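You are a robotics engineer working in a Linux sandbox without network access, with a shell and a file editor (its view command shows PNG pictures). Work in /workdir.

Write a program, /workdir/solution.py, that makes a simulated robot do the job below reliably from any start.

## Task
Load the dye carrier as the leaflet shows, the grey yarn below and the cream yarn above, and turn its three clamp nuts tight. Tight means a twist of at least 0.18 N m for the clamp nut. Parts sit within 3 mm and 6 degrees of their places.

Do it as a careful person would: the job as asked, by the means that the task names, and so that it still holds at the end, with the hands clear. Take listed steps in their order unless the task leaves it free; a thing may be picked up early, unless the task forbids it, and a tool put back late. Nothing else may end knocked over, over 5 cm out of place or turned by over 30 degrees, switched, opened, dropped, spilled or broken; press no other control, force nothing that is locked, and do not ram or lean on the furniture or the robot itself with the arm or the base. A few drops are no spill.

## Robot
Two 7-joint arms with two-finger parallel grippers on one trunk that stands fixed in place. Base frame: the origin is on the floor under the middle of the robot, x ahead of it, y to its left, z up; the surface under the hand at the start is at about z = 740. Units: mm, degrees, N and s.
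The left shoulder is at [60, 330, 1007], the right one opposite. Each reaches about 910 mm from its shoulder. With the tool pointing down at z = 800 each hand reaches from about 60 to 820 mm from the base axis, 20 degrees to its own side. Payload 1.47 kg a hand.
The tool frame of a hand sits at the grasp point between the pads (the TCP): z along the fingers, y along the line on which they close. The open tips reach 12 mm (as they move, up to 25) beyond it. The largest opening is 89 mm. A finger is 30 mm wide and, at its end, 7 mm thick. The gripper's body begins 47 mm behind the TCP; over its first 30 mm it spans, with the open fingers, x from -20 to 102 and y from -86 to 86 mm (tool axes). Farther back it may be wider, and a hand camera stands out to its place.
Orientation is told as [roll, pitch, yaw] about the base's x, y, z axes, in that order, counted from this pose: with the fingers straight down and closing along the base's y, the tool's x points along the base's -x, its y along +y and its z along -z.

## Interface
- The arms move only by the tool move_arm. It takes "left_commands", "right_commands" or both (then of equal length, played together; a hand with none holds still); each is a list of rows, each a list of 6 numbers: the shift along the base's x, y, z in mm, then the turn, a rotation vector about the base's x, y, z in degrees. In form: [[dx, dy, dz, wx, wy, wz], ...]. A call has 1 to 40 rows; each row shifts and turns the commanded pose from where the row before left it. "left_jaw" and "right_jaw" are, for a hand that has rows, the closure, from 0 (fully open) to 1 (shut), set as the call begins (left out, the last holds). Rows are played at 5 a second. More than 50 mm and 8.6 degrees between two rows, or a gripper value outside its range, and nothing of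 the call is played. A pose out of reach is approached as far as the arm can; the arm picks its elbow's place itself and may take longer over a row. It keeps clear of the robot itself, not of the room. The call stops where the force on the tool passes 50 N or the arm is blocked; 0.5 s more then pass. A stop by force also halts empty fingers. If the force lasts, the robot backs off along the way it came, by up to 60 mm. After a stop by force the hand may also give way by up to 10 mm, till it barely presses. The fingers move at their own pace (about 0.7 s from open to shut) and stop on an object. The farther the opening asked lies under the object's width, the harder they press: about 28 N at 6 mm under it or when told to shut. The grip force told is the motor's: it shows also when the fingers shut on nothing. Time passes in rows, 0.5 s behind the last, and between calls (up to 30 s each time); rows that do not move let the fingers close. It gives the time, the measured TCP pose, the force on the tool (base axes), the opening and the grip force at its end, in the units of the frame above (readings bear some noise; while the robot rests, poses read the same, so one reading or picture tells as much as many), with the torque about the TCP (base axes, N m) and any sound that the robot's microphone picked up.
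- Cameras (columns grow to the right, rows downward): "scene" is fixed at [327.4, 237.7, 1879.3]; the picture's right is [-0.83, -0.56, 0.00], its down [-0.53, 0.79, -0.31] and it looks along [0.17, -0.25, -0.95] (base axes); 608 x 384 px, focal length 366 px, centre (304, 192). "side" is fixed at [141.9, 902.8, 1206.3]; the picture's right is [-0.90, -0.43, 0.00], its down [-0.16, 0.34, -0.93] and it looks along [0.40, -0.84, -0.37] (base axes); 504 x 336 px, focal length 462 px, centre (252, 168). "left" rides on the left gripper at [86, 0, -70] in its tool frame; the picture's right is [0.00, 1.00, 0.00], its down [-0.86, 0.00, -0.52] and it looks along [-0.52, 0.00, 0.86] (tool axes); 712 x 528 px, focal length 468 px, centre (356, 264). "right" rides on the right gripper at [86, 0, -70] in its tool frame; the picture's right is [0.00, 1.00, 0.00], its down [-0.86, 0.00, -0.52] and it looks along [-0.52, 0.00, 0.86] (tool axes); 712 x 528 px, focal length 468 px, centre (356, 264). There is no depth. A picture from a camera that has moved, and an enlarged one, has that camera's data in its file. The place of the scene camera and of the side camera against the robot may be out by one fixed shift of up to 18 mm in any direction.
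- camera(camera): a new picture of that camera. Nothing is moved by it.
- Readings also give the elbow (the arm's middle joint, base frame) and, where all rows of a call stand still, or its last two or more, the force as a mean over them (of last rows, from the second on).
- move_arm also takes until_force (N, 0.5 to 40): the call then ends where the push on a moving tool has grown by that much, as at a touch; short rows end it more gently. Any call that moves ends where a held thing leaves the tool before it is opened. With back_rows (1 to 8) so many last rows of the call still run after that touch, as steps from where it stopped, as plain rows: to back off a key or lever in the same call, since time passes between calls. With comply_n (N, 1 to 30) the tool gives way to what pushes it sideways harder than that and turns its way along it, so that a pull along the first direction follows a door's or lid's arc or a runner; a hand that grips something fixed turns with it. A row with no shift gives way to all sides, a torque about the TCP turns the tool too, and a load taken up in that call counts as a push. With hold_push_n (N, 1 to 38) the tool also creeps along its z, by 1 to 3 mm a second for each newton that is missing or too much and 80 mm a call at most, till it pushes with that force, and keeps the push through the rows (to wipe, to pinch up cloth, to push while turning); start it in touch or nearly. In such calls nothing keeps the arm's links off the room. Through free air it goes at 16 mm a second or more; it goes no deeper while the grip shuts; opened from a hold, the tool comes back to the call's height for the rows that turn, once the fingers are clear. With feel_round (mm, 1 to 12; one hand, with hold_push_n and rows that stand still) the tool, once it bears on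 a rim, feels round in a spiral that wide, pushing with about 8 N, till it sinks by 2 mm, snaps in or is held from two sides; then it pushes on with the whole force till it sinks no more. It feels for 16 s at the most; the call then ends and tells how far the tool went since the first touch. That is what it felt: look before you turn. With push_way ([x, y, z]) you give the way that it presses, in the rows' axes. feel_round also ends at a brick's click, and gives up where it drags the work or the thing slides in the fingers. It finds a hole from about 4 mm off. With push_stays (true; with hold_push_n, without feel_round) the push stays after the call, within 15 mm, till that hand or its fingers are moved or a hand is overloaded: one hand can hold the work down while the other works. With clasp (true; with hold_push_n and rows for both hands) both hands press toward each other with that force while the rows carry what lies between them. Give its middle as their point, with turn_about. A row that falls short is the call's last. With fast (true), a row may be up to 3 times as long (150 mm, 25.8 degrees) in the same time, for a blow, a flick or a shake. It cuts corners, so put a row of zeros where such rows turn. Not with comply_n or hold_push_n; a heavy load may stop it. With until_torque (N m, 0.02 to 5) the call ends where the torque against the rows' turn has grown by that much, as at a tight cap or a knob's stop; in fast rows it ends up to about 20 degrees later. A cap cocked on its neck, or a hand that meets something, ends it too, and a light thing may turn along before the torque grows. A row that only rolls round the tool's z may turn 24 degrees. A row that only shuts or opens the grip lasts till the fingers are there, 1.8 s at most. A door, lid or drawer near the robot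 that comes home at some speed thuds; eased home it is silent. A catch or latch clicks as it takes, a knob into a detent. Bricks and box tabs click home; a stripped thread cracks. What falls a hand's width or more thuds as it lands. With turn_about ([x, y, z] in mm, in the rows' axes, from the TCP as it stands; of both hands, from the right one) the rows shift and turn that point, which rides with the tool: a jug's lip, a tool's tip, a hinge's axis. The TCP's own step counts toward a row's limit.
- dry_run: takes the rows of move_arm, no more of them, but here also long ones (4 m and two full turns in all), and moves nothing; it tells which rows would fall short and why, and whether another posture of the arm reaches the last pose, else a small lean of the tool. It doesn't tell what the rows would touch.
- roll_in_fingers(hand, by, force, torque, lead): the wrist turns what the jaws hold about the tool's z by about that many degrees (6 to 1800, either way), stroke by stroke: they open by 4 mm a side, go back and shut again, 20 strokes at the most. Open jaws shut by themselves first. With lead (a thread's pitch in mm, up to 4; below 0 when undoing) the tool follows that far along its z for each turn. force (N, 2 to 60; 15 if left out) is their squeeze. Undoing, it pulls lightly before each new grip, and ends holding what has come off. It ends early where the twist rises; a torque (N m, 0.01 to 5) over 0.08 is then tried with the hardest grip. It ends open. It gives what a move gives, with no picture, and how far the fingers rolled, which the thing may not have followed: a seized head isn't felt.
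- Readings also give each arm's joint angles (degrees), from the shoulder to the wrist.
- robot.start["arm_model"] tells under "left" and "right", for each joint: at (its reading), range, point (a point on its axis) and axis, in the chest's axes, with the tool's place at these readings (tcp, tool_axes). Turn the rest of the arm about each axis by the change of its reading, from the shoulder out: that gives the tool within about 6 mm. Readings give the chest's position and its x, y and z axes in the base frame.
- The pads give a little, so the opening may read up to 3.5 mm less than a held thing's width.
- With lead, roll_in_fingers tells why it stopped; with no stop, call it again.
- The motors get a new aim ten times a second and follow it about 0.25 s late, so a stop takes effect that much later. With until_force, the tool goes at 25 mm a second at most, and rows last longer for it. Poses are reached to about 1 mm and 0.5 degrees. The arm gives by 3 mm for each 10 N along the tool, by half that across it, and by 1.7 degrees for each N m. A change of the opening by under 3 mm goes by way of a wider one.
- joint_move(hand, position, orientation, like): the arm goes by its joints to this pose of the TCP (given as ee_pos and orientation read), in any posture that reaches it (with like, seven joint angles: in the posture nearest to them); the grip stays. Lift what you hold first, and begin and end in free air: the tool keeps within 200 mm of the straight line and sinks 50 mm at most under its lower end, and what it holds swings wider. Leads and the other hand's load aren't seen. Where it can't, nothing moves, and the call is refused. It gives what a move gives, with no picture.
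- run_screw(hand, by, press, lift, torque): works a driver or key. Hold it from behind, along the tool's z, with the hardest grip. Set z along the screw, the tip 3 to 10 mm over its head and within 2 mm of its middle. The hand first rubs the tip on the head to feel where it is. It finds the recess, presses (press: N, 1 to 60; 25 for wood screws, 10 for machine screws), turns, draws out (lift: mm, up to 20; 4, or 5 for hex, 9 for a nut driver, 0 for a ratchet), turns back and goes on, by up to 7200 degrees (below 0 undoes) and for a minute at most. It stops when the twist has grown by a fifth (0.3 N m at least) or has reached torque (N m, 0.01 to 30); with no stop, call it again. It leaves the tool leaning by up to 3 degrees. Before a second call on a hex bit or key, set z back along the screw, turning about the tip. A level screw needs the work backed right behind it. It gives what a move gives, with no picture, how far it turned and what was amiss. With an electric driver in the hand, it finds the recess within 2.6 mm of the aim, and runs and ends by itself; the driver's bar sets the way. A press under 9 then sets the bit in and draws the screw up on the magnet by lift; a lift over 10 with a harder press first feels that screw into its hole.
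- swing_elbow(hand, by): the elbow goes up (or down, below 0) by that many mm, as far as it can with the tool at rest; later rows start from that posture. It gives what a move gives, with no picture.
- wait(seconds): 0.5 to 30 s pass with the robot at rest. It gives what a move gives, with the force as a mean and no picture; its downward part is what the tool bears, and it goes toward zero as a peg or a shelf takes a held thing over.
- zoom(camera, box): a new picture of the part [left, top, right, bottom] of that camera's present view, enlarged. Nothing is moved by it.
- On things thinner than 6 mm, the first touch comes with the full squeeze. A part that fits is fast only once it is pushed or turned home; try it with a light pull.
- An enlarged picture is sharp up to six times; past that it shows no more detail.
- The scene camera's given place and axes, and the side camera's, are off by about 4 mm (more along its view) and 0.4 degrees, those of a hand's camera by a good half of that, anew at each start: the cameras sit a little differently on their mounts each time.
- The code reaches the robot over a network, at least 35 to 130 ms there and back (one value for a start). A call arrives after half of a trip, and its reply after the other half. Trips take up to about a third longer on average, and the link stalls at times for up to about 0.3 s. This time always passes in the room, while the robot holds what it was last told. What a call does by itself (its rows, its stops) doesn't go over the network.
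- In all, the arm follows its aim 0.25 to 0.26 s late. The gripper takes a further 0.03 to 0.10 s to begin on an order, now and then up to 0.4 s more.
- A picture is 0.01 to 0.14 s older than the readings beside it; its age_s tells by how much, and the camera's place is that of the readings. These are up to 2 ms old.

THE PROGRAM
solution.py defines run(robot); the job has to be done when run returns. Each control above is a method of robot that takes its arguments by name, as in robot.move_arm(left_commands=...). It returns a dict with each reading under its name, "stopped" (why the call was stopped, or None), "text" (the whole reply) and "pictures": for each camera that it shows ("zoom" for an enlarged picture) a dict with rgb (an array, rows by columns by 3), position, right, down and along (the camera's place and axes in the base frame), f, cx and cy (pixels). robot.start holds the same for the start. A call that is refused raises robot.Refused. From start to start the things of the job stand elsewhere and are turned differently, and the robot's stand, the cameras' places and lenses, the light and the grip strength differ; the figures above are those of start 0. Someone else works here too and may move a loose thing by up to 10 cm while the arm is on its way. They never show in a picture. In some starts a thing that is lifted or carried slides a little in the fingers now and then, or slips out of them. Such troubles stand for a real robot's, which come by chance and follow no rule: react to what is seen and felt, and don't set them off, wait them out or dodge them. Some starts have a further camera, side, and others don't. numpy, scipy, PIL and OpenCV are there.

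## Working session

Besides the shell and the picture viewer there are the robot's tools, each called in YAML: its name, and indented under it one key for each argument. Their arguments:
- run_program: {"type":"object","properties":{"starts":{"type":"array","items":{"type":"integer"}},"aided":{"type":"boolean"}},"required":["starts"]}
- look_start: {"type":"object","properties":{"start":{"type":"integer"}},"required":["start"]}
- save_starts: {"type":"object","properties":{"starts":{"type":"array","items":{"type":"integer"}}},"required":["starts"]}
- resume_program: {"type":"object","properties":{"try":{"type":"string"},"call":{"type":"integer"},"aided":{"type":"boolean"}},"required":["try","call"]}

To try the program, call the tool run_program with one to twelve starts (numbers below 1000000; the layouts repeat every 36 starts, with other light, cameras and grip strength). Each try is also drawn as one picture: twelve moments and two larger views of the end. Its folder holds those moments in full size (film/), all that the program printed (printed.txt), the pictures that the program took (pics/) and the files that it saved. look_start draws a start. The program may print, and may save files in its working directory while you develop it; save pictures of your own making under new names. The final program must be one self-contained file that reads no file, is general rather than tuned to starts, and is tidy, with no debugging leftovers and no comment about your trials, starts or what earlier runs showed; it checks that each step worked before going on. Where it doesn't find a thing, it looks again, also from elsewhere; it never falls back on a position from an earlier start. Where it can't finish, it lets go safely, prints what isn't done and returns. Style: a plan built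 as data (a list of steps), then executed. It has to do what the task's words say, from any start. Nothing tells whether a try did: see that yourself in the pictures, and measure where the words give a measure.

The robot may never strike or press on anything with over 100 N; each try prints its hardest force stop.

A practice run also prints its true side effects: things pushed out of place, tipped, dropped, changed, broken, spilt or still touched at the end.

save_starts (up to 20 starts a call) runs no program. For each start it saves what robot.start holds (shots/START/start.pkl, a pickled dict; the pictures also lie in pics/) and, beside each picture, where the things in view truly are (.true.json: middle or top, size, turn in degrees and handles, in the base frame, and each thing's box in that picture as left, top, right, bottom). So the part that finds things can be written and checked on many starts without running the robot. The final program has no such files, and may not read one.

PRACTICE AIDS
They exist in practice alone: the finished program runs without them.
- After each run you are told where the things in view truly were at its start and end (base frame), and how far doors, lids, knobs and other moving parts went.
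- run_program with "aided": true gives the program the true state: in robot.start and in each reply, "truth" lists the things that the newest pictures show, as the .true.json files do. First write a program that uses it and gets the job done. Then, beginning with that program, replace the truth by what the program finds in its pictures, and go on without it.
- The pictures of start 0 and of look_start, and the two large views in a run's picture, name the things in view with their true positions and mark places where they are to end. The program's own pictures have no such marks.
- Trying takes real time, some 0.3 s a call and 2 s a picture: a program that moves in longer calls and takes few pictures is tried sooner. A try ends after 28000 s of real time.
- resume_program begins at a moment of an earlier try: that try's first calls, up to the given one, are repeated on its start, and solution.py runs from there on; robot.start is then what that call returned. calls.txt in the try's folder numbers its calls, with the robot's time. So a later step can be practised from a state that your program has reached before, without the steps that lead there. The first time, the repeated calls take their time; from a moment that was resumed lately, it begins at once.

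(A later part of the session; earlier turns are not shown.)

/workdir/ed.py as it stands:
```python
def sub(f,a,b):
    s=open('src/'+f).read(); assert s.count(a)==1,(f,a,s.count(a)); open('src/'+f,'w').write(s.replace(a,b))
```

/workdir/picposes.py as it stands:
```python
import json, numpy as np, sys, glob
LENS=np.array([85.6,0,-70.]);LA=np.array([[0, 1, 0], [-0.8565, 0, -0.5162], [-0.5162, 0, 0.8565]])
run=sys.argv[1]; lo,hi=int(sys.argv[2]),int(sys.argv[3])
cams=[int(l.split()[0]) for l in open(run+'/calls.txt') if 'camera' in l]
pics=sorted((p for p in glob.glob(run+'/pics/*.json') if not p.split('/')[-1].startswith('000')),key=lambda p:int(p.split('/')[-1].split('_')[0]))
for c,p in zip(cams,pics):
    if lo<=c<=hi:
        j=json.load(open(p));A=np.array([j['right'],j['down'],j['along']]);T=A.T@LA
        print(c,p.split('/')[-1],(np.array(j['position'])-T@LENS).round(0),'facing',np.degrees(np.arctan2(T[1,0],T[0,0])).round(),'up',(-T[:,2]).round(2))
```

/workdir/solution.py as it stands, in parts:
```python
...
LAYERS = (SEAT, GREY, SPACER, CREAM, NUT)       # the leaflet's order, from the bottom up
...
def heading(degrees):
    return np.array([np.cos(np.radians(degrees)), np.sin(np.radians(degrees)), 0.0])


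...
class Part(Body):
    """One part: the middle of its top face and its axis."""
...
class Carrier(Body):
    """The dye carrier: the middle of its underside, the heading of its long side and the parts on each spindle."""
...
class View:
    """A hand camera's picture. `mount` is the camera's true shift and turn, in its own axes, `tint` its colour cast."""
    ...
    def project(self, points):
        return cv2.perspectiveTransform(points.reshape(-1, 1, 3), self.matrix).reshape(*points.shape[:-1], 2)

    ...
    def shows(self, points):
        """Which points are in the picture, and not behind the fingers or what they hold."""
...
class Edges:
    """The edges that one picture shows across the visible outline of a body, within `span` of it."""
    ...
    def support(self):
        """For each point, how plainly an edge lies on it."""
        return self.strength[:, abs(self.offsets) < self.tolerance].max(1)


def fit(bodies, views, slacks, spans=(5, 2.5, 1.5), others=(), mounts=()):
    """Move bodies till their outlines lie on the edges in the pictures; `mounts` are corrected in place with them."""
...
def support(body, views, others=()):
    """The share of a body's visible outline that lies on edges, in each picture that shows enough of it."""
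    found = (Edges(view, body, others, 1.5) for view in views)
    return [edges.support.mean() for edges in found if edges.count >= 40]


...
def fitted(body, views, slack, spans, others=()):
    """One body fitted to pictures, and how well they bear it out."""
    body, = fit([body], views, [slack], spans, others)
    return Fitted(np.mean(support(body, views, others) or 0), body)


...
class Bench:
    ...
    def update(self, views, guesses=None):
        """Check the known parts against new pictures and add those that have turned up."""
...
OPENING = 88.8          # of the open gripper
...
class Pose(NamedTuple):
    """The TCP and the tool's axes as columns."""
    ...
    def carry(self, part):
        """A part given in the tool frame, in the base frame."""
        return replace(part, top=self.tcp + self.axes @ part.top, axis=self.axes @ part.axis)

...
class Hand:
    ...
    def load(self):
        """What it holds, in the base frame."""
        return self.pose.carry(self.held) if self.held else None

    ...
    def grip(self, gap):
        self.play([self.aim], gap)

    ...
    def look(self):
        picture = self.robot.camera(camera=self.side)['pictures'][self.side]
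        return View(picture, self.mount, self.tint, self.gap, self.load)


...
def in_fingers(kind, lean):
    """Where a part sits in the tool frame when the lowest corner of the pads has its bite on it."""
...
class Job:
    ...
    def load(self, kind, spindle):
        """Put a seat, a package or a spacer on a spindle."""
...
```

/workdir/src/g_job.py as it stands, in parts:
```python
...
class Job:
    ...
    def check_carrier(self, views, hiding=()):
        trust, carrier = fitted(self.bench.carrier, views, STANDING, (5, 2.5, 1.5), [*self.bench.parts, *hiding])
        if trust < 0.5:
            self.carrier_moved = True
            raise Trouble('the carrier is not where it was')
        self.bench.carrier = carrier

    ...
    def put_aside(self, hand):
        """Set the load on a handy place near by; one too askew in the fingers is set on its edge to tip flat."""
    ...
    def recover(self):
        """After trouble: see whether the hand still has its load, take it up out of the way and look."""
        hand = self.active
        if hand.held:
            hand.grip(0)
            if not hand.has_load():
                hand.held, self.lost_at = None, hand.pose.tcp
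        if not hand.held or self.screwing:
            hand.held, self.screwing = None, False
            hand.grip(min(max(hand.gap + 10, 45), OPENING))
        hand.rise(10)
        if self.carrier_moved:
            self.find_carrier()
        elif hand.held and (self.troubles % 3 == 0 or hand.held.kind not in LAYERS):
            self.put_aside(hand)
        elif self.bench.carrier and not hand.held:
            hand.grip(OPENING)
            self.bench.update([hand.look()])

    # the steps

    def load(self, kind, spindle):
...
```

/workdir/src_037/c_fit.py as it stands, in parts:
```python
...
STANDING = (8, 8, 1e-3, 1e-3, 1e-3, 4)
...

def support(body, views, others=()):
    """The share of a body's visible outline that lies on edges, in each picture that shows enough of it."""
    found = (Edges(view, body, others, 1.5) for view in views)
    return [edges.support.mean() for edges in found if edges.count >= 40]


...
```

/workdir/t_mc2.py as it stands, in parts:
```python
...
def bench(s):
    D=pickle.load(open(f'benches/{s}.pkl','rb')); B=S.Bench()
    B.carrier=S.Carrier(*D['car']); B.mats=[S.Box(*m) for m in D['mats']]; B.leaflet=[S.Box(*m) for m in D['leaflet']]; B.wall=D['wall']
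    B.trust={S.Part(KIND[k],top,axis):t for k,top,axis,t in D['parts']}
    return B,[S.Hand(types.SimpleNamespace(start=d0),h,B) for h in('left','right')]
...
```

View /workdir/runs/040_start179/film.png

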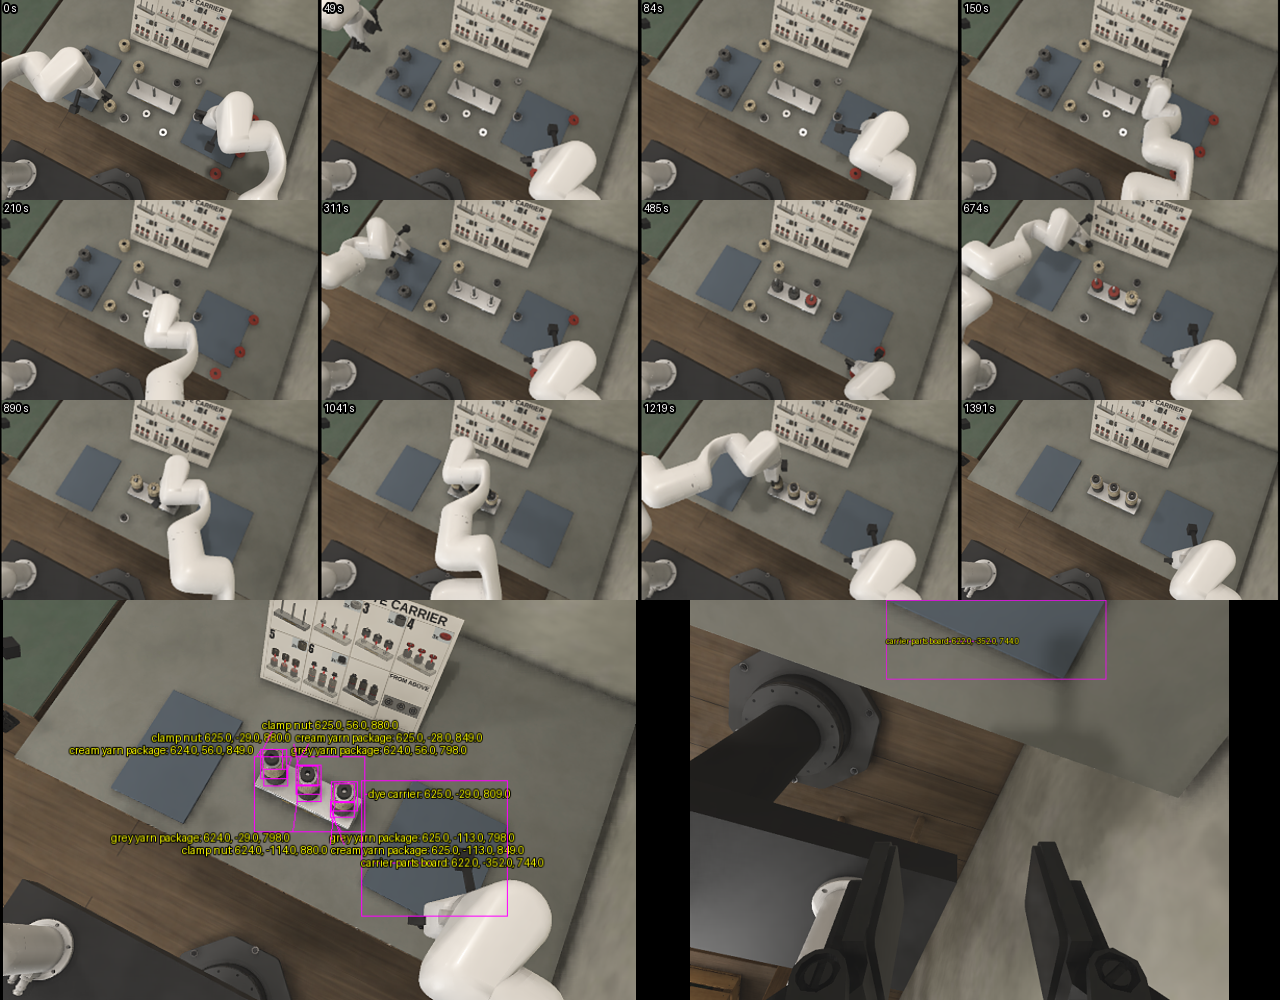

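run_program:
  starts: [190,191,192,193,194,195,196,197,198,199,200,201]

```text
start 190: the program ran to its end; ended at 1452 s after 763 calls; force stops 0; side effects: none; picture: runs/041_start190/film.png
truly, at the start (base frame, mm): dye carrier middle [581.0, 72.0, 809.0], turned 80.0 degrees; grey yarn package middle [750.0, 333.0, 766.0], turned 103.0 degrees; grey yarn package middle [466.0, 107.0, 761.0], turned 21.0 degrees; grey yarn package middle [718.0, 170.0, 761.0], turned 177.0 degrees; cream yarn package middle [607.0, 351.0, 770.0], turned -35.0 degrees; cream yarn package middle [764.0, 497.0, 766.0], turned 95.0 degrees; cream yarn package middle [504.0, 567.0, 767.0], turned -138.0 degrees; steel seat middle [435.0, 231.0, 746.0], turned 13.0 degrees; red spacer middle [810.0, -252.0, 744.0], turned -155.0 degrees; steel seat middle [496.0, -143.0, 755.0], turned 146.0 degrees; red spacer middle [499.0, -237.0, 753.0], turned -52.0 degrees; steel seat middle [713.0, -4.0, 746.0], turned -97.0 degrees; red spacer middle [702.0, -440.0, 744.0], turned 92.0 degrees; clamp nut middle [777.0, 26.0, 750.0], turned 59.0 degrees; clamp nut middle [498.0, -392.0, 750.0], turned -33.0 degrees; clamp nut middle [598.0, -288.0, 759.0], turned -96.0 degrees
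truly, at the end (base frame, mm): dye carrier middle [580.0, 73.0, 809.0], turned 80.0 degrees; grey yarn package middle [595.0, 157.0, 798.0], turned 64.0 degrees; grey yarn package middle [564.0, -12.0, 798.0], turned 2.0 degrees; grey yarn package middle [579.0, 72.0, 798.0], turned 160.0 degrees; cream yarn package middle [564.0, -11.0, 849.0], turned -65.0 degrees; cream yarn package middle [596.0, 156.0, 849.0], turned 68.0 degrees; cream yarn package middle [579.0, 72.0, 849.0], turned 157.0 degrees; steel seat middle [595.0, 156.0, 770.0], turned 14.0 degrees; red spacer middle [595.0, 156.0, 823.0], turned -111.0 degrees; steel seat middle [579.0, 73.0, 770.0], turned 161.0 degrees; red spacer middle [579.0, 72.0, 823.0], turned -20.0 degrees; steel seat middle [564.0, -11.0, 770.0], turned -105.0 degrees; red spacer middle [564.0, -11.0, 823.0], turned 168.0 degrees; clamp nut middle [595.0, 156.0, 880.0], turned -100.0 degrees; clamp nut middle [580.0, 73.0, 880.0], turned -147.0 degrees; clamp nut middle [564.0, -11.0, 880.0], turned 115.0 degrees
Nut 1 is tight at 0.34 N m.
Nut 2 is tight at 0.30 N m.
Nut 3 is tight at 0.32 N m.
Done.

start 191: the program ran to its end; ended at 1476 s after 751 calls; force stops 0; side effects: none; picture: runs/041_start191/film.png
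truly, at the start (base frame, mm): dye carrier middle [450.0, 174.0, 809.0], turned 174.0 degrees; grey yarn package middle [527.0, 547.0, 770.0], turned -94.0 degrees; grey yarn package middle [350.0, 402.0, 768.0], turned 171.0 degrees; grey yarn package middle [373.0, 618.0, 761.0], turned -105.0 degrees; cream yarn package middle [354.0, 279.0, 761.0], turned -167.0 degrees; cream yarn package middle [658.0, 258.0, 761.0], turned 6.0 degrees; cream yarn package middle [737.0, 466.0, 761.0], turned -26.0 degrees; steel seat middle [599.0, 67.0, 746.0], turned 41.0 degrees; red spacer middle [636.0, 151.0, 744.0], turned 96.0 degrees; steel seat middle [557.0, -73.0, 755.0], turned 93.0 degrees; red spacer middle [537.0, -185.0, 753.0], turned -84.0 degrees; steel seat middle [559.0, -297.0, 755.0], turned -104.0 degrees; red spacer middle [376.0, -266.0, 753.0], turned -114.0 degrees; clamp nut middle [486.0, -369.0, 750.0], turned 106.0 degrees; clamp nut middle [467.0, 45.0, 750.0], turned -83.0 degrees; clamp nut middle [685.0, -238.0, 750.0], turned 53.0 degrees
truly, at the end (base frame, mm): dye carrier middle [450.0, 174.0, 809.0], turned 174.0 degrees; grey yarn package middle [365.0, 183.0, 798.0], turned -147.0 degrees; grey yarn package middle [534.0, 165.0, 798.0], turned -62.0 degrees; grey yarn package middle [449.0, 174.0, 798.0], turned -169.0 degrees; cream yarn package middle [534.0, 165.0, 849.0], turned -33.0 degrees; cream yarn package middle [449.0, 174.0, 849.0], turned 3.0 degrees; cream yarn package middle [366.0, 183.0, 849.0], turned -73.0 degrees; steel seat middle [450.0, 174.0, 770.0], turned 58.0 degrees; red spacer middle [450.0, 174.0, 823.0], turned 92.0 degrees; steel seat middle [534.0, 165.0, 770.0], turned 117.0 degrees; red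 spacer middle [365.0, 183.0, 823.0], turned -41.0 degrees; steel seat middle [365.0, 184.0, 770.0], turned -54.0 degrees; red spacer middle [535.0, 165.0, 823.0], turned 15.0 degrees; clamp nut middle [450.0, 174.0, 880.0], turned -7.0 degrees; clamp nut middle [534.0, 165.0, 880.0], turned 129.0 degrees; clamp nut middle [365.0, 183.0, 880.0], turned -64.0 degrees
Trouble with "put a grey yarn package on spindle 3": the grey yarn package is not seen on its spindle
Nut 1 is tight at 0.31 N m.
Nut 2 is tight at 0.32 N m.
Nut 3 is tight at 0.29 N m.
Done.

start 192: the program ran to its end; ended at 1463 s after 759 calls; force stops 0; side effects: none; picture: runs/041_start192/film.png
truly, at the start (base frame, mm): dye carrier middle [502.0, 38.0, 809.0], turned -89.0 degrees; grey yarn package middle [661.0, 493.0, 761.0], turned 17.0 degrees; grey yarn package middle [452.0, 420.0, 770.0], turned 119.0 degrees; grey yarn package middle [683.0, 347.0, 761.0], turned -18.0 degrees; cream yarn package middle [333.0, 362.0, 767.0], turned -168.0 degrees; cream yarn package middle [356.0, 275.0, 770.0], turned -79.0 degrees; cream yarn package middle [615.0, 214.0, 766.0], turned 102.0 degrees; steel seat middle [612.0, -54.0, 746.0], turned 166.0 degrees; red spacer middle [602.0, 60.0, 744.0], turned 82.0 degrees; steel seat middle [639.0, -171.0, 755.0], turned 158.0 degrees; red spacer middle [360.0, -464.0, 744.0], turned 148.0 degrees; steel seat middle [425.0, -228.0, 755.0], turned 154.0 degrees; red spacer middle [357.0, -306.0, 753.0], turned -86.0 degrees; clamp nut middle [412.0, -20.0, 750.0], turned -114.0 degrees; clamp nut middle [538.0, -188.0, 759.0], turned -22.0 degrees; clamp nut middle [684.0, -411.0, 750.0], turned 79.0 degrees
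truly, at the end (base frame, mm): dye carrier middle [501.0, 38.0, 809.0], turned -89.0 degrees; grey yarn package middle [502.0, -47.0, 798.0], turned -40.0 degrees; grey yarn package middle [501.0, 38.0, 798.0], turned 75.0 degrees; grey yarn package middle [499.0, 123.0, 798.0], turned -47.0 degrees; cream yarn package middle [499.0, 122.0, 849.0], turned 117.0 degrees; cream yarn package middle [500.0, 38.0, 849.0], turned 132.0 degrees; cream yarn package middle [502.0, -47.0, 849.0], turned 68.0 degrees; steel seat middle [501.0, 38.0, 770.0], turned 175.0 degrees; red spacer middle [501.0, 38.0, 823.0], turned 75.0 degrees; steel seat middle [503.0, -47.0, 770.0], turned 174.0 degrees; red spacer middle [499.0, 123.0, 823.0], turned -144.0 degrees; steel seat middle [499.0, 122.0, 770.0], turned -173.0 degrees; red spacer middle [502.0, -47.0, 823.0], turned -10.0 degrees; clamp nut middle [499.0, 123.0, 880.0], turned -159.0 degrees; clamp nut middle [503.0, -47.0, 880.0], turned -166.0 degrees; clamp nut middle [501.0, 38.0, 880.0], turned -35.0 degrees
Nut 1 is tight at 0.29 N m.
Nut 2 is tight at 0.31 N m.
Nut 3 is tight at 0.31 N m.
Done.

start 193: the program ran to its end; ended at 1436 s after 799 calls; force stops 0; side effects: none; picture: runs/041_start193/film.png
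truly, at the start (base frame, mm): dye carrier middle [631.0, -70.0, 809.0], turned -46.0 degrees; grey yarn package middle [586.0, 112.0, 761.0], turned -120.0 degrees; grey yarn package middle [434.0, 120.0, 761.0], turned -163.0 degrees; grey yarn package middle [394.0, 406.0, 766.0], turned 134.0 degrees; cream yarn package middle [714.0, 401.0, 768.0], turned 161.0 degrees; cream yarn package middle [523.0, 468.0, 761.0], turned 166.0 degrees; cream yarn package middle [433.0, 6.0, 761.0], turned -122.0 degrees; steel seat middle [386.0, -87.0, 746.0], turned -24.0 degrees; red spacer middle [414.0, -262.0, 753.0], turned 119.0 degrees; steel seat middle [715.0, -248.0, 746.0], turned -76.0 degrees; red spacer middle [792.0, -415.0, 744.0], turned 171.0 degrees; steel seat middle [466.0, -148.0, 746.0], turned -40.0 degrees; red spacer middle [746.0, -334.0, 744.0], turned -9.0 degrees; clamp nut middle [636.0, -361.0, 759.0], turned -176.0 degrees; clamp nut middle [525.0, -358.0, 759.0], turned 123.0 degrees; clamp nut middle [467.0, -437.0, 759.0], turned -111.0 degrees
truly, at the end (base frame, mm): dye carrier middle [631.0, -70.0, 809.0], turned -46.0 degrees; grey yarn package middle [573.0, -9.0, 798.0], turned -126.0 degrees; grey yarn package middle [689.0, -132.0, 798.0], turned 164.0 degrees; grey yarn package middle [631.0, -71.0, 798.0], turned -41.0 degrees; cream yarn package middle [630.0, -70.0, 849.0], turned 119.0 degrees; cream yarn package middle [572.0, -9.0, 849.0], turned 124.0 degrees; cream yarn package middle [689.0, -133.0, 849.0], turned -144.0 degrees; steel seat middle [572.0, -9.0, 770.0], turned -34.0 degrees; red spacer middle [689.0, -133.0, 823.0], turned 120.0 degrees; steel seat middle [689.0, -132.0, 770.0], turned -37.0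 degrees; red spacer middle [572.0, -9.0, 823.0], turned -136.0 degrees; steel seat middle [631.0, -71.0, 770.0], turned -40.0 degrees; red spacer middle [631.0, -70.0, 823.0], turned 19.0 degrees; clamp nut middle [690.0, -132.0, 880.0], turned 34.0 degrees; clamp nut middle [573.0, -9.0, 880.0], turned 40.0 degrees; clamp nut middle [631.0, -70.0, 880.0], turned 141.0 degrees
Trouble with "put a grey yarn package on spindle 2": the grey yarn package has slid in the fingers
Nut 1 is tight at 0.35 N m.
Nut 2 is tight at 0.34 N m.
Nut 3 is tight at 0.31 N m.
Done.

start 194: the program ran to its end; ended at 1476 s after 828 calls; force stops 0; side effects: none; picture: runs/041_start194/film.png
truly, at the start (base frame, mm): dye carrier middle [564.0, -80.0, 809.0], turned -77.0 degrees; grey yarn package middle [577.0, 239.0, 770.0], turned -24.0 degrees; grey yarn package middle [655.0, 125.0, 761.0], turned -6.0 degrees; grey yarn package middle [357.0, 248.0, 770.0], turned -155.0 degrees; cream yarn package middle [385.0, 77.0, 761.0], turned 170.0 degrees; cream yarn package middle [465.0, 174.0, 770.0], turned 106.0 degrees; cream yarn package middle [536.0, 399.0, 761.0], turned -7.0 degrees; steel seat middle [602.0, -362.0, 755.0], turned -1.0 degrees; red spacer middle [441.0, -579.0, 744.0], turned 162.0 degrees; steel seat middle [511.0, -424.0, 755.0], turned 136.0 degrees; red spacer middle [694.0, -570.0, 744.0], turned 98.0 degrees; steel seat middle [634.0, -302.0, 755.0], turned 165.0 degrees; red spacer middle [325.0, -464.0, 744.0], turned 24.0 degrees; clamp nut middle [514.0, -553.0, 750.0], turned 85.0 degrees; clamp nut middle [512.0, -268.0, 759.0], turned 45.0 degrees; clamp nut middle [435.0, -271.0, 759.0], turned -22.0 degrees
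truly, at the end (base frame, mm): dye carrier middle [564.0, -80.0, 809.0], turned -77.0 degrees; grey yarn package middle [564.0, -80.0, 798.0], turned -58.0 degrees; grey yarn package middle [545.0, 2.0, 798.0], turned -1.0 degrees; grey yarn package middle [583.0, -164.0, 798.0], turned 103.0 degrees; cream yarn package middle [545.0, 2.0, 849.0], turned -74.0 degrees; cream yarn package middle [583.0, -163.0, 849.0], turned 72.0 degrees; cream yarn package middle [563.0, -80.0, 849.0], turned -64.0 degrees; steel seat middle [545.0, 2.0, 770.0], turned 34.0 degrees; red spacer middle [564.0, -80.0, 823.0], turned -138.0 degrees; steel seat middle [564.0, -80.0, 770.0], turned 176.0 degrees; red spacer middle [544.0, 2.0, 823.0], turned 139.0 degrees; steel seat middle [584.0, -163.0, 770.0], turned 155.0 degrees; red spacer middle [583.0, -163.0, 823.0], turned -150.0 degrees; clamp nut middle [564.0, -80.0, 880.0], turned -31.0 degrees; clamp nut middle [544.0, 3.0, 880.0], turned -97.0 degrees; clamp nut middle [583.0, -163.0, 880.0], turned 176.0 degrees
Trouble with "put a grey yarn package on spindle 1": the right hand was stopped: stopped in row 3 (right hand): the held thing left the tool; the commanded pose is now the measured one
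Trouble with "put a red spacer on spindle 3": the right hand was stopped: stopped in row 4 (right hand): the held thing left the tool; the commanded pose is now the measured one
Trouble with "put a cream yarn package on spindle 1": the right hand was stopped: stopped in row 4 (right hand): the held thing left the tool; the commanded pose is now the measured one
Nut 1 is tight at 0.32 N m.
Nut 2 is tight at 0.34 N m.
Nut 3 is tight at 0.31 N m.
Done.

start 195: the program ran to its end; ended at 1509 s after 788 calls; force stops 0; side effects: none; picture: runs/041_start195/film.png
truly, at the start (base frame, mm): dye carrier middle [553.0, 57.0, 809.0], turned -85.0 degrees; grey yarn package middle [674.0, 337.0, 770.0], turned 73.0 degrees; grey yarn package middle [691.0, 166.0, 761.0], turned 113.0 degrees; grey yarn package middle [443.0, 212.0, 761.0], turned -91.0 degrees; cream yarn package middle [753.0, 336.0, 761.0], turned -92.0 degrees; cream yarn package middle [374.0, 358.0, 765.0], turned 155.0 degrees; cream yarn package middle [402.0, 573.0, 761.0], turned -78.0 degrees; steel seat middle [670.0, 36.0, 746.0], turned 132.0 degrees; red spacer middle [383.0, -349.0, 750.0], turned 147.0 degrees; steel seat middle [385.0, -162.0, 753.0], turned -55.0 degrees; red spacer middle [510.0, -189.0, 753.0], turned -75.0 degrees; steel seat middle [434.0, 38.0, 746.0], turned -91.0 degrees; red spacer middle [525.0, -380.0, 750.0], turned 94.0 degrees; clamp nut middle [763.0, 54.0, 750.0], turned -66.0 degrees; clamp nut middle [833.0, -155.0, 750.0], turned -35.0 degrees; clamp nut middle [657.0, -375.0, 756.0], turned 95.0 degrees
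truly, at the end (base frame, mm): dye carrier middle [553.0, 57.0, 809.0], turned -85.0 degrees; grey yarn package middle [545.0, 142.0, 798.0], turned 59.0 degrees; grey yarn package middle [552.0, 57.0, 798.0], turned 96.0 degrees; grey yarn package middle [559.0, -29.0, 798.0], turned -121.0 degrees; cream yarn package middle [545.0, 142.0, 849.0], turned -131.0 degrees; cream yarn package middle [552.0, 57.0, 849.0], turned -18.0 degrees; cream yarn package middle [559.0, -28.0, 849.0], turned -144.0 degrees; steel seat middle [546.0, 141.0, 770.0], turned 123.0 degrees; red spacer middle [545.0, 141.0, 823.0], turned -34.0 degrees; steel seat middle [553.0, 56.0, 770.0], turned -81.0 degrees; red spacer middle [552.0, 57.0, 823.0], turned -43.0 degrees; steel seat middle [560.0, -28.0, 770.0], turned -117.0 degrees; red spacer middle [559.0, -28.0, 823.0], turned -176.0 degrees; clamp nut middle [546.0, 142.0, 880.0], turned 129.0 degrees; clamp nut middle [560.0, -28.0, 880.0], turned 106.0 degrees; clamp nut middle [553.0, 57.0, 880.0], turned 10.0 degrees
Trouble with "put a steel seat on spindle 2": the fingers did not close on the steel seat
Nut 1 is tight at 0.34 N m.
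Nut 2 is tight at 0.33 N m.
Nut 3 is tight at 0.32 N m.
Done.

start 196: the program ran to its end; ended at 1382 s after 720 calls; force stops 0; side effects: none; picture: runs/041_start196/film.png
truly, at the start (base frame, mm): dye carrier middle [561.0, 158.0, 809.0], turned 11.0 degrees; grey yarn package middle [461.0, 650.0, 761.0], turned -35.0 degrees; grey yarn package middle [630.0, 639.0, 761.0], turned -107.0 degrees; grey yarn package middle [421.0, 304.0, 761.0], turned 138.0 degrees; cream yarn package middle [592.0, 281.0, 761.0], turned -13.0 degrees; cream yarn package middle [673.0, 307.0, 761.0], turned -172.0 degrees; cream yarn package middle [550.0, 513.0, 770.0], turned -31.0 degrees; steel seat middle [715.0, -114.0, 746.0], turned 9.0 degrees; red spacer middle [547.0, -152.0, 753.0], turned 23.0 degrees; steel seat middle [552.0, 41.0, 746.0], turned -54.0 degrees; red spacer middle [405.0, 13.0, 744.0], turned 48.0 degrees; steel seat middle [548.0, -406.0, 746.0], turned 59.0 degrees; red spacer middle [649.0, -360.0, 744.0], turned -5.0 degrees; clamp nut middle [652.0, 27.0, 750.0], turned 152.0 degrees; clamp nut middle [736.0, 53.0, 750.0], turned -85.0 degrees; clamp nut middle [653.0, -296.0, 759.0], turned 93.0 degrees
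truly, at the end (base frame, mm): dye carrier middle [560.0, 158.0, 809.0], turned 11.0 degrees; grey yarn package middle [478.0, 140.0, 798.0], turned -102.0 degrees; grey yarn package middle [560.0, 158.0, 798.0], turned -147.0 degrees; grey yarn package middle [643.0, 175.0, 798.0], turned 121.0 degrees; cream yarn package middle [560.0, 158.0, 849.0], turned -29.0 degrees; cream yarn package middle [643.0, 174.0, 849.0], turned 173.0 degrees; cream yarn package middle [477.0, 141.0, 849.0], turned -84.0 degrees; steel seat middle [560.0, 158.0, 770.0], turned 51.0 degrees; red spacer middle [560.0, 157.0, 823.0], turned 57.0 degrees; steel seat middle [644.0, 175.0, 770.0], turned -34.0 degrees; red spacer middle [644.0, 175.0, 823.0], turned 81.0 degrees; steel seat middle [477.0, 141.0, 770.0], turned 121.0 degrees; red spacer middle [478.0, 140.0, 823.0], turned -21.0 degrees; clamp nut middle [560.0, 158.0, 880.0], turned -19.0 degrees; clamp nut middle [644.0, 174.0, 880.0], turned 118.0 degrees; clamp nut middle [477.0, 141.0, 880.0], turned -25.0 degrees
Nut 1 is tight at 0.36 N m.
Nut 2 is tight at 0.31 N m.
Nut 3 is tight at 0.31 N m.
Done.

start 197: the program ran to its end; ended at 1414 s after 717 calls; force stops 0; side effects: none; picture: runs/041_start197/film.png
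truly, at the start (base frame, mm): dye carrier middle [596.0, 129.0, 809.0], turned -95.0 degrees; grey yarn package middle [639.0, 403.0, 770.0], turned -175.0 degrees; grey yarn package middle [433.0, 551.0, 761.0], turned -179.0 degrees; grey yarn package middle [383.0, 278.0, 766.0], turned -133.0 degrees; cream yarn package middle [537.0, 367.0, 770.0], turned 4.0 degrees; cream yarn package middle [712.0, 119.0, 761.0], turned -83.0 degrees; cream yarn package middle [481.0, 191.0, 761.0], turned -134.0 degrees; steel seat middle [536.0, -209.0, 755.0], turned 180.0 degrees; red spacer middle [429.0, 59.0, 744.0], turned -2.0 degrees; steel seat middle [756.0, -145.0, 746.0], turned 78.0 degrees; red spacer middle [707.0, 7.0, 744.0], turned 65.0 degrees; steel seat middle [720.0, -222.0, 746.0], turned -163.0 degrees; red spacer middle [581.0, -297.0, 753.0], turned -117.0 degrees; clamp nut middle [591.0, -67.0, 750.0], turned -107.0 degrees; clamp nut middle [481.0, -10.0, 750.0], turned -85.0 degrees; clamp nut middle [389.0, -117.0, 756.0], turned 104.0 degrees
truly, at the end (base frame, mm): dye carrier middle [596.0, 129.0, 809.0], turned -95.0 degrees; grey yarn package middle [596.0, 129.0, 798.0], turned 157.0 degrees; grey yarn package middle [605.0, 214.0, 798.0], turned 129.0 degrees; grey yarn package middle [589.0, 44.0, 798.0], turned -166.0 degrees; cream yarn package middle [605.0, 214.0, 849.0], turned -11.0 degrees; cream yarn package middle [597.0, 129.0, 849.0], turned -88.0 degrees; cream yarn package middle [589.0, 44.0, 849.0], turned -153.0 degrees; steel seat middle [604.0, 214.0, 770.0], turned -153.0 degrees; red spacer middle [597.0, 129.0, 823.0], turned 20.0 degrees; steel seat middle [597.0, 129.0, 770.0], turned 115.0 degrees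; red spacer middle [605.0, 213.0, 823.0], turned 74.0 degrees; steel seat middle [589.0, 45.0, 770.0], turned -148.0 degrees; red spacer middle [589.0, 44.0, 823.0], turned -87.0 degrees; clamp nut middle [588.0, 45.0, 880.0], turned 95.0 degrees; clamp nut middle [596.0, 129.0, 880.0], turned 125.0 degrees; clamp nut middle [604.0, 214.0, 880.0], turned -13.0 degrees
Trouble with "put a steel seat on spindle 2": the fingers did not close on the steel seat
Nut 1 is tight at 0.31 N m.
Nut 2 is tight at 0.36 N m.
Nut 3 is tight at 0.36 N m.
Done.

start 198: the program ran to its end; ended at 1351 s after 728 calls; force stops 0; side effects: none; picture: runs/041_start198/film.png
truly, at the start (base frame, mm): dye carrier middle [678.0, 165.0, 809.0], turned -2.0 degrees; grey yarn package middle [794.0, 471.0, 761.0], turned -58.0 degrees; grey yarn package middle [499.0, 280.0, 761.0], turned -126.0 degrees; grey yarn package middle [601.0, 283.0, 761.0], turned 32.0 degrees; cream yarn package middle [423.0, 463.0, 766.0], turned 12.0 degrees; cream yarn package middle [530.0, 588.0, 767.0], turned 52.0 degrees; cream yarn package middle [453.0, 142.0, 761.0], turned 137.0 degrees; steel seat middle [818.0, -214.0, 746.0], turned 0.0 degrees; red spacer middle [452.0, -28.0, 744.0], turned -29.0 degrees; steel seat middle [716.0, -344.0, 746.0], turned 174.0 degrees; red spacer middle [524.0, -264.0, 753.0], turned 2.0 degrees; steel seat middle [530.0, 61.0, 746.0], turned 177.0 degrees; red spacer middle [410.0, -327.0, 744.0], turned -174.0 degrees; clamp nut middle [664.0, 62.0, 750.0], turned 160.0 degrees; clamp nut middle [604.0, -18.0, 750.0], turned -39.0 degrees; clamp nut middle [769.0, 55.0, 750.0], turned 58.0 degrees
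truly, at the end (base frame, mm): dye carrier middle [677.0, 167.0, 809.0], turned -2.0 degrees; grey yarn package middle [761.0, 165.0, 798.0], turned -85.0 degrees; grey yarn package middle [592.0, 170.0, 798.0], turned -128.0 degrees; grey yarn package middle [676.0, 167.0, 798.0], turned 41.0 degrees; cream yarn package middle [676.0, 166.0, 849.0], turned -28.0 degrees; cream yarn package middle [761.0, 165.0, 849.0], turned 1.0 degrees; cream yarn package middle [591.0, 169.0, 849.0], turned 147.0 degrees; steel seat middle [591.0, 169.0, 770.0], turned 35.0 degrees; red spacer middle [677.0, 167.0, 823.0], turned 3.0 degrees; steel seat middle [676.0, 166.0, 770.0], turned -135.0 degrees; red spacer middle [761.0, 164.0, 823.0], turned 71.0 degrees; steel seat middle [762.0, 164.0, 770.0], turned -63.0 degrees; red spacer middle [591.0, 169.0, 823.0], turned -179.0 degrees; clamp nut middle [592.0, 169.0, 880.0], turned 0.0 degrees; clamp nut middle [677.0, 167.0, 880.0], turned 179.0 degrees; clamp nut middle [762.0, 164.0, 880.0], turned 158.0 degrees
Nut 1 is tight at 0.33 N m.
Nut 2 is tight at 0.31 N m.
Nut 3 is tight at 0.30 N m.
Done.

start 199: the program ran to its end; ended at 1618 s after 894 calls; force stops 0; side effects: none; picture: runs/041_start199/film.png
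truly, at the start (base frame, mm): dye carrier middle [498.0, 63.0, 809.0], turned 114.0 degrees; grey yarn package middle [543.0, 371.0, 770.0], turned 96.0 degrees; grey yarn package middle [672.0, 53.0, 761.0], turned -9.0 degrees; grey yarn package middle [693.0, 221.0, 761.0], turned -94.0 degrees; cream yarn package middle [510.0, 264.0, 761.0], turned 77.0 degrees; cream yarn package middle [412.0, 292.0, 761.0], turned -40.0 degrees; cream yarn package middle [727.0, 453.0, 766.0], turned 57.0 degrees; steel seat middle [636.0, 145.0, 746.0], turned -78.0 degrees; red spacer middle [485.0, -149.0, 753.0], turned -113.0 degrees; steel seat middle [389.0, -126.0, 755.0], turned -65.0 degrees; red spacer middle [689.0, -51.0, 744.0], turned 179.0 degrees; steel seat middle [439.0, -416.0, 746.0], turned 136.0 degrees; red spacer middle [660.0, -142.0, 753.0], turned 159.0 degrees; clamp nut middle [596.0, -290.0, 759.0], turned -133.0 degrees; clamp nut middle [617.0, -404.0, 750.0], turned 55.0 degrees; clamp nut middle [700.0, -300.0, 750.0], turned 26.0 degrees
truly, at the end (base frame, mm): dye carrier middle [499.0, 63.0, 809.0], turned 114.0 degrees; grey yarn package middle [499.0, 64.0, 798.0], turned 66.0 degrees; grey yarn package middle [533.0, -14.0, 798.0], turned -15.0 degrees; grey yarn package middle [465.0, 141.0, 798.0], turned -111.0 degrees; cream yarn package middle [534.0, -14.0, 849.0], turned 59.0 degrees; cream yarn package middle [465.0, 141.0, 849.0], turned -58.0 degrees; cream yarn package middle [500.0, 63.0, 849.0], turned 15.0 degrees; steel seat middle [499.0, 63.0, 770.0], turned -102.0 degrees; red spacer middle [500.0, 63.0, 823.0], turned -96.0 degrees; steel seat middle [533.0, -15.0, 770.0], turned -77.0 degrees; red spacer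 middle [534.0, -14.0, 823.0], turned -175.0 degrees; steel seat middle [464.0, 141.0, 770.0], turned -169.0 degrees; red spacer middle [464.0, 141.0, 823.0], turned 164.0 degrees; clamp nut middle [534.0, -14.0, 880.0], turned 96.0 degrees; clamp nut middle [499.0, 63.0, 880.0], turned -47.0 degrees; clamp nut middle [464.0, 141.0, 880.0], turned -97.0 degrees
Trouble with "put a red spacer on spindle 3": the red spacer does not go on the spindle
Trouble with "put a red spacer on spindle 3": the red spacer has slid in the fingers
Nut 1 is tight at 0.31 N m.
Nut 2 is tight at 0.31 N m.
Nut 3 is tight at 0.32 N m.
Done.

start 200: the program ran to its end; ended at 1317 s after 678 calls; force stops 0; side effects: none; picture: runs/041_start200/film.png
truly, at the start (base frame, mm): dye carrier middle [581.0, 149.0, 809.0], turned -96.0 degrees; grey yarn package middle [724.0, 306.0, 761.0], turned -80.0 degrees; grey yarn package middle [450.0, 274.0, 761.0], turned -38.0 degrees; grey yarn package middle [597.0, 341.0, 767.0], turned -59.0 degrees; cream yarn package middle [654.0, 627.0, 761.0], turned 130.0 degrees; cream yarn package middle [452.0, 414.0, 770.0], turned -70.0 degrees; cream yarn package middle [643.0, 487.0, 770.0], turned 18.0 degrees; steel seat middle [440.0, -362.0, 746.0], turned -141.0 degrees; red spacer middle [441.0, 148.0, 744.0], turned 76.0 degrees; steel seat middle [470.0, 64.0, 746.0], turned 147.0 degrees; red spacer middle [727.0, -94.0, 744.0], turned 175.0 degrees; steel seat middle [637.0, -138.0, 755.0], turned 178.0 degrees; red spacer middle [522.0, -139.0, 753.0], turned -44.0 degrees; clamp nut middle [419.0, -27.0, 750.0], turned -167.0 degrees; clamp nut middle [574.0, -230.0, 759.0], turned -143.0 degrees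; clamp nut middle [678.0, -23.0, 750.0], turned 80.0 degrees
truly, at the end (base frame, mm): dye carrier middle [580.0, 149.0, 809.0], turned -96.0 degrees; grey yarn package middle [579.0, 149.0, 798.0], turned -60.0 degrees; grey yarn package middle [571.0, 64.0, 798.0], turned -55.0 degrees; grey yarn package middle [588.0, 234.0, 798.0], turned -98.0 degrees; cream yarn package middle [588.0, 234.0, 849.0], turned 91.0 degrees; cream yarn package middle [580.0, 150.0, 849.0], turned -96.0 degrees; cream yarn package middle [571.0, 65.0, 849.0], turned -23.0 degrees; steel seat middle [571.0, 65.0, 770.0], turned -103.0 degrees; red spacer middle [588.0, 234.0, 823.0], turned 86.0 degrees; steel seat middle [589.0, 234.0, 770.0], turned 162.0 degrees; red spacer middle [571.0, 64.0, 823.0], turned 172.0 degrees; steel seat middle [580.0, 149.0, 770.0], turned -167.0 degrees; red spacer middle [580.0, 150.0, 823.0], turned -11.0 degrees; clamp nut middle [589.0, 234.0, 880.0], turned 64.0 degrees; clamp nut middle [571.0, 65.0, 880.0], turned 77.0 degrees; clamp nut middle [580.0, 149.0, 880.0], turned -81.0 degrees
Nut 1 is tight at 0.32 N m.
Nut 2 is tight at 0.33 N m.
Nut 3 is tight at 0.33 N m.
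Done.

start 201: the program ran to its end; ended at 1632 s after 886 calls; force stops 0; side effects: none; picture: runs/041_start201/film.png
truly, at the start (base frame, mm): dye carrier middle [603.0, 135.0, 809.0], turned -86.0 degrees; grey yarn package middle [646.0, 442.0, 770.0], turned 10.0 degrees; grey yarn package middle [486.0, 281.0, 761.0], turned 107.0 degrees; grey yarn package middle [464.0, 520.0, 770.0], turned -112.0 degrees; cream yarn package middle [568.0, 521.0, 770.0], turned 34.0 degrees; cream yarn package middle [596.0, 627.0, 761.0], turned 61.0 degrees; cream yarn package middle [633.0, 313.0, 761.0], turned 7.0 degrees; steel seat middle [640.0, -345.0, 746.0], turned 152.0 degrees; red spacer middle [502.0, 186.0, 744.0], turned -164.0 degrees; steel seat middle [686.0, -194.0, 755.0], turned -170.0 degrees; red spacer middle [709.0, 159.0, 744.0], turned -2.0 degrees; steel seat middle [647.0, -405.0, 746.0], turned 95.0 degrees; red spacer middle [621.0, -85.0, 753.0], turned -179.0 degrees; clamp nut middle [504.0, 22.0, 750.0], turned 158.0 degrees; clamp nut middle [430.0, 2.0, 750.0], turned 167.0 degrees; clamp nut middle [617.0, -262.0, 759.0], turned 104.0 degrees
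truly, at the end (base frame, mm): dye carrier middle [604.0, 135.0, 809.0], turned -86.0 degrees; grey yarn package middle [610.0, 50.0, 798.0], turned -32.0 degrees; grey yarn package middle [603.0, 135.0, 798.0], turned 90.0 degrees; grey yarn package middle [597.0, 219.0, 798.0], turned -150.0 degrees; cream yarn package middle [610.0, 50.0, 849.0], turned -19.0 degrees; cream yarn package middle [598.0, 219.0, 849.0], turned 31.0 degrees; cream yarn package middle [604.0, 135.0, 849.0], turned -57.0 degrees; steel seat middle [604.0, 135.0, 770.0], turned -170.0 degrees; red spacer middle [597.0, 219.0, 823.0], turned -30.0 degrees; steel seat middle [597.0, 219.0, 770.0], turned -87.0 degrees; red spacer middle [604.0, 135.0, 823.0], turned -4.0 degrees; steel seat middle [609.0, 50.0, 770.0], turned 180.0 degrees; red spacer middle [610.0, 50.0, 823.0], turned -171.0 degrees; clamp nut middle [597.0, 219.0, 880.0], turned 20.0 degrees; clamp nut middle [604.0, 135.0, 880.0], turned 15.0 degrees; clamp nut middle [610.0, 50.0, 880.0], turned -38.0 degrees
Trouble with "put a steel seat on spindle 3": the carrier is not where it was
Trouble with "put a steel seat on spindle 3": the carrier is not where it was
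Trouble with "put a steel seat on spindle 3": the carrier is not where it was
Trouble with "put a steel seat on spindle 3": the carrier is not where it was
Trouble with "put a steel seat on spindle 3": the carrier is not where it was
Trouble with "put a steel seat on spindle 3": the steel seat has slid in the fingers
Trouble with "put a cream yarn package on spindle 2": the left hand was stopped: stopped in row 16 (left hand): the held thing left the tool; the commanded pose is now the measured one
Nut 1 is tight at 0.30 N m.
Nut 2 is tight at 0.34 N m.
Nut 3 is tight at 0.29 N m.
Done.
```

```bash
cd /workdir; python3 picposes.py runs/041_start201 130 260
```

```text
137 163_right.json [598. 128. 942.] facing 45.0 up [-0.4  -0.4   0.83]
142 168_right.json [ 676. -194.  943.] facing 12.0 up [-0.52 -0.11  0.85]
144 171_right.json [ 676. -195.  838.] facing 12.0 up [-0.52 -0.11  0.85]
158 186_right.json [558. 184. 942.] facing 45.0 up [-0.38 -0.37  0.85]
160 188_right.json [588. 215. 925.] facing 45.0 up [-0.38 -0.37  0.85]
166 195_right.json [ 616.  147. 1031.] facing 41.0 up [-0.26 -0.22  0.94]
172 201_right.json [ 617.   46. 1015.] facing -29.0 up [-0.07  0.04  1.  ]
180 210_right.json [ 515.  165. 1013.] facing 110.0 up [ 0.02 -0.08  1.  ]
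186 216_right.json [559. 183. 943.] facing 45.0 up [-0.37 -0.37  0.85]
188 219_right.json [590. 215. 923.] facing 45.0 up [-0.37 -0.37  0.85]
194 225_right.json [ 615.  147. 1029.] facing 40.0 up [-0.26 -0.22  0.94]
200 231_right.json [ 616.   46. 1014.] facing -29.0 up [-0.07  0.04  1.  ]
208 240_right.json [ 516.  163. 1014.] facing 110.0 up [ 0.03 -0.08  1.  ]
214 247_right.json [558. 182. 943.] facing 45.0 up [-0.37 -0.37  0.85]
216 249_right.json [591. 214. 924.] facing 45.0 up [-0.37 -0.37  0.85]
222 255_right.json [ 615.  148. 1027.] facing 41.0 up [-0.26 -0.22  0.94]
228 261_right.json [ 617.   47. 1013.] facing -29.0 up [-0.08  0.04  1.  ]
236 270_right.json [ 516.  165. 1013.] facing 111.0 up [ 0.03 -0.08  1.  ]
242 277_right.json [558. 183. 942.] facing 45.0 up [-0.37 -0.37  0.85]
244 279_right.json [590. 215. 923.] facing 45.0 up [-0.37 -0.37  0.85]
250 285_right.json [ 616.  148. 1029.] facing 41.0 up [-0.26 -0.22  0.94]
256 291_right.json [ 616.   46. 1014.] facing -29.0 up [-0.08  0.04  1.  ]
```

```bash
cd /workdir && python3 - <<'E'
import cv2, numpy as np, json, importlib.util
from PIL import Image
spec=importlib.util.spec_from_file_location('S','solution.py'); S=importlib.util.module_from_spec(spec); import sys; sys.modules['S']=S; spec.loader.exec_module(S)
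d='runs/041_start201/pics/'
def view(n,gap=33,mount=None):
    j=json.load(open(d+n+'.json')); j['rgb']=np.array(Image.open(d+n+'.png').convert('RGB'))
    return S.View(j,mount if mount is not None else np.zeros(6),np.zeros(2),gap), j['rgb']
car=S.Carrier(np.array([603.5,135,740]),94.,[1,1,0])
m=np.zeros(6)
vs=[view(n,mount=m)[0] for n in ('195_right','201_right','210_right','186_right','188_right')]
for v in vs:
    pose=S.Pose(v.tcp,v.tool_axes); v.held=pose.carry(S.in_fingers(S.SEAT,32))
S.fit([car],vs,[S.STILL],(6,4,2.5,1.5),(),[m]); print(m)
out=[]
for n,v in zip(('186_right','188_right'),vs[3:]):
    img=view(n)[1].copy()
    t,c=S.fitted(car,[v],S.STANDING,(5,2.5,1.5)); e=S.Edges(v,c,[],1.5); print(n,t,e.count,c.pivot,c.yaw)
    for p,s in zip(v.project(e.points),e.support): cv2.circle(img,tuple(np.int32(p)),1,(0,255,0) if s>0.5 else (255,0,0),-1)
    out.append(img)
print(S.support(car,vs))
Image.fromarray(np.hstack(out)).resize((1068,396)).save('v_201.png')
E
```

```text
[-3.16681626  1.35593992 -5.216225   -0.04987605  0.04527468  0.01787155]
186_right 0.6210818594654416 313 [601.73059403 134.85813608 740.00000042] 93.01662677312805
188_right 0.0 37 [599.44733538 132.90929869 740.00000005] 94.16649974118735
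[np.float64(0.681107123509749), np.float64(0.7405568182588345), np.float64(0.695521627351364), np.float64(0.6858416603120008), np.float64(0.32374842581521907)]
```

View /workdir/v_201.png

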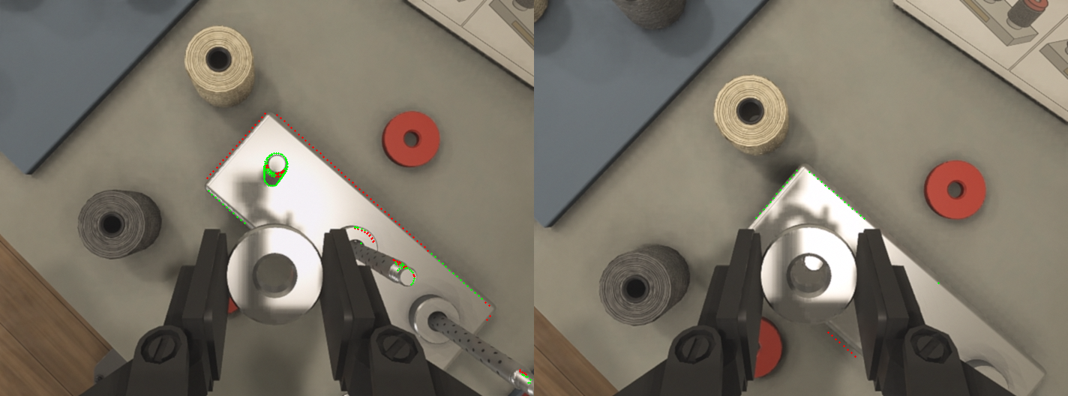

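```bash
cd /workdir && python3 - <<'E'
from ed import sub
sub('g_job.py', '''        trust, carrier = fitted(self.bench.carrier, views, STANDING, (5, 2.5, 1.5), [*self.bench.parts, *hiding])
        if trust < 0.5:
''', '''        """Correct the carrier's place by pictures, each of which counts by how much of its outline it shows."""
        others = [*self.bench.parts, *hiding]
        carrier, = fit([self.bench.carrier], views, [STANDING], others=others)
        borne_out = [value for values in point_support(carrier, views, others) for value in values]
        if np.mean(borne_out or 0) < 0.5:
''')
sub('c_fit.py', '''def support(body, views, others=()):
    """The share of a body's visible outline that lies on edges, in each picture that shows enough of it."""
    found = (Edges(view, body, others, 1.5) for view in views)
    return [edges.support.mean() for edges in found if edges.count >= 40]
''', '''def point_support(body, views, others):
    """How plainly each visible point of a body's outline lies on an edge, in each picture that shows enough of it."""
    found = (Edges(view, body, others, 1.5) for view in views)
    return [edges.support for edges in found if edges.count >= 40]


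def support(body, views, others=()):
    """The share of a body's visible outline that lies on edges, picture by picture."""
    return [values.mean() for values in point_support(body, views, others)]
''')
sub('g_job.py', '''        elif hand.held and (self.troubles % 3 == 0 or hand.held.kind not in LAYERS):
            self.put_aside(hand)
        elif self.bench.carrier and not hand.held:
            hand.grip(OPENING)
            self.bench.update([hand.look()])
''', '''        elif self.bench.carrier and not hand.held:
            hand.grip(OPENING)
            self.bench.update([hand.look()])
        if hand.held and (self.troubles % 3 == 0 or hand.held.kind not in LAYERS):
            self.put_aside(hand)
''')
E
./build.sh && python3 undef.py; awk 'length>120' solution.py | wc -l
cat > t_cc.py <<'E'
import numpy as np, json, pickle, glob, sys, importlib.util
from PIL import Image
spec=importlib.util.spec_from_file_location('S','solution.py'); S=importlib.util.module_from_spec(spec); sys.modules['S']=S; spec.loader.exec_module(S)
K={k.name:k for k in S.LAYERS}; rng=np.random.default_rng(0)
def trust(car,vs):
    c,=S.fit([car],vs,[S.STANDING]); p=S.point_support(c,vs,())
    return np.mean([v.mean() for v in p] or 0), np.mean([x for v in p for x in v] or 0)
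same=[];moved=[]
for run in sorted(glob.glob('runs/027_*'))+['runs/033_start162']:
    looks=pickle.load(open(run+'/looks.pkl','rb'))
    pics=sorted((p for p in glob.glob(run+'/pics/*.json') if not p.split('/')[-1].startswith('000')),key=lambda p:int(p.split('/')[-1].split('_')[0]))
    prev=None
    for (n,side,mount,gap,held,car),p in zip(looks,pics):
        if not held or held[0] not in K: prev=None; continue
        j=json.load(open(p)); j['rgb']=np.array(Image.open(p[:-4]+'png').convert('RGB'))
        v=S.View(j,mount,np.zeros(2),gap); v.held=S.Pose(v.tcp,v.tool_axes).carry(S.Part(K[held[0]],held[1],held[2]))
        if prev and n-prev[0]==2:
            c=S.Carrier(*car); same.append(trust(c,[prev[1],v]))
            moved.append(trust(c.moved(rng.uniform(20,100)*S.heading(rng.uniform(0,360))),[prev[1],v]))
        prev=(n,v)
same,moved=np.array(same),np.array(moved)
print(len(same),'unmoved: lowest old',np.sort(same[:,0])[:5].round(2),'new',np.sort(same[:,1])[:5].round(2))
print('moved: highest old',np.sort(moved[:,0])[-5:].round(2),'new',np.sort(moved[:,1])[-5:].round(2))
E
timeout 550 python3 t_cc.py
```

```text
unused {'run'}
unused methods []
0
195 unmoved: lowest old [0.61 0.65 0.68 0.69 0.69] new [0.61 0.65 0.68 0.69 0.69]
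moved: highest old [0.41 0.44 0.45 0.49 0.71] new [0.41 0.44 0.45 0.49 0.71]
```

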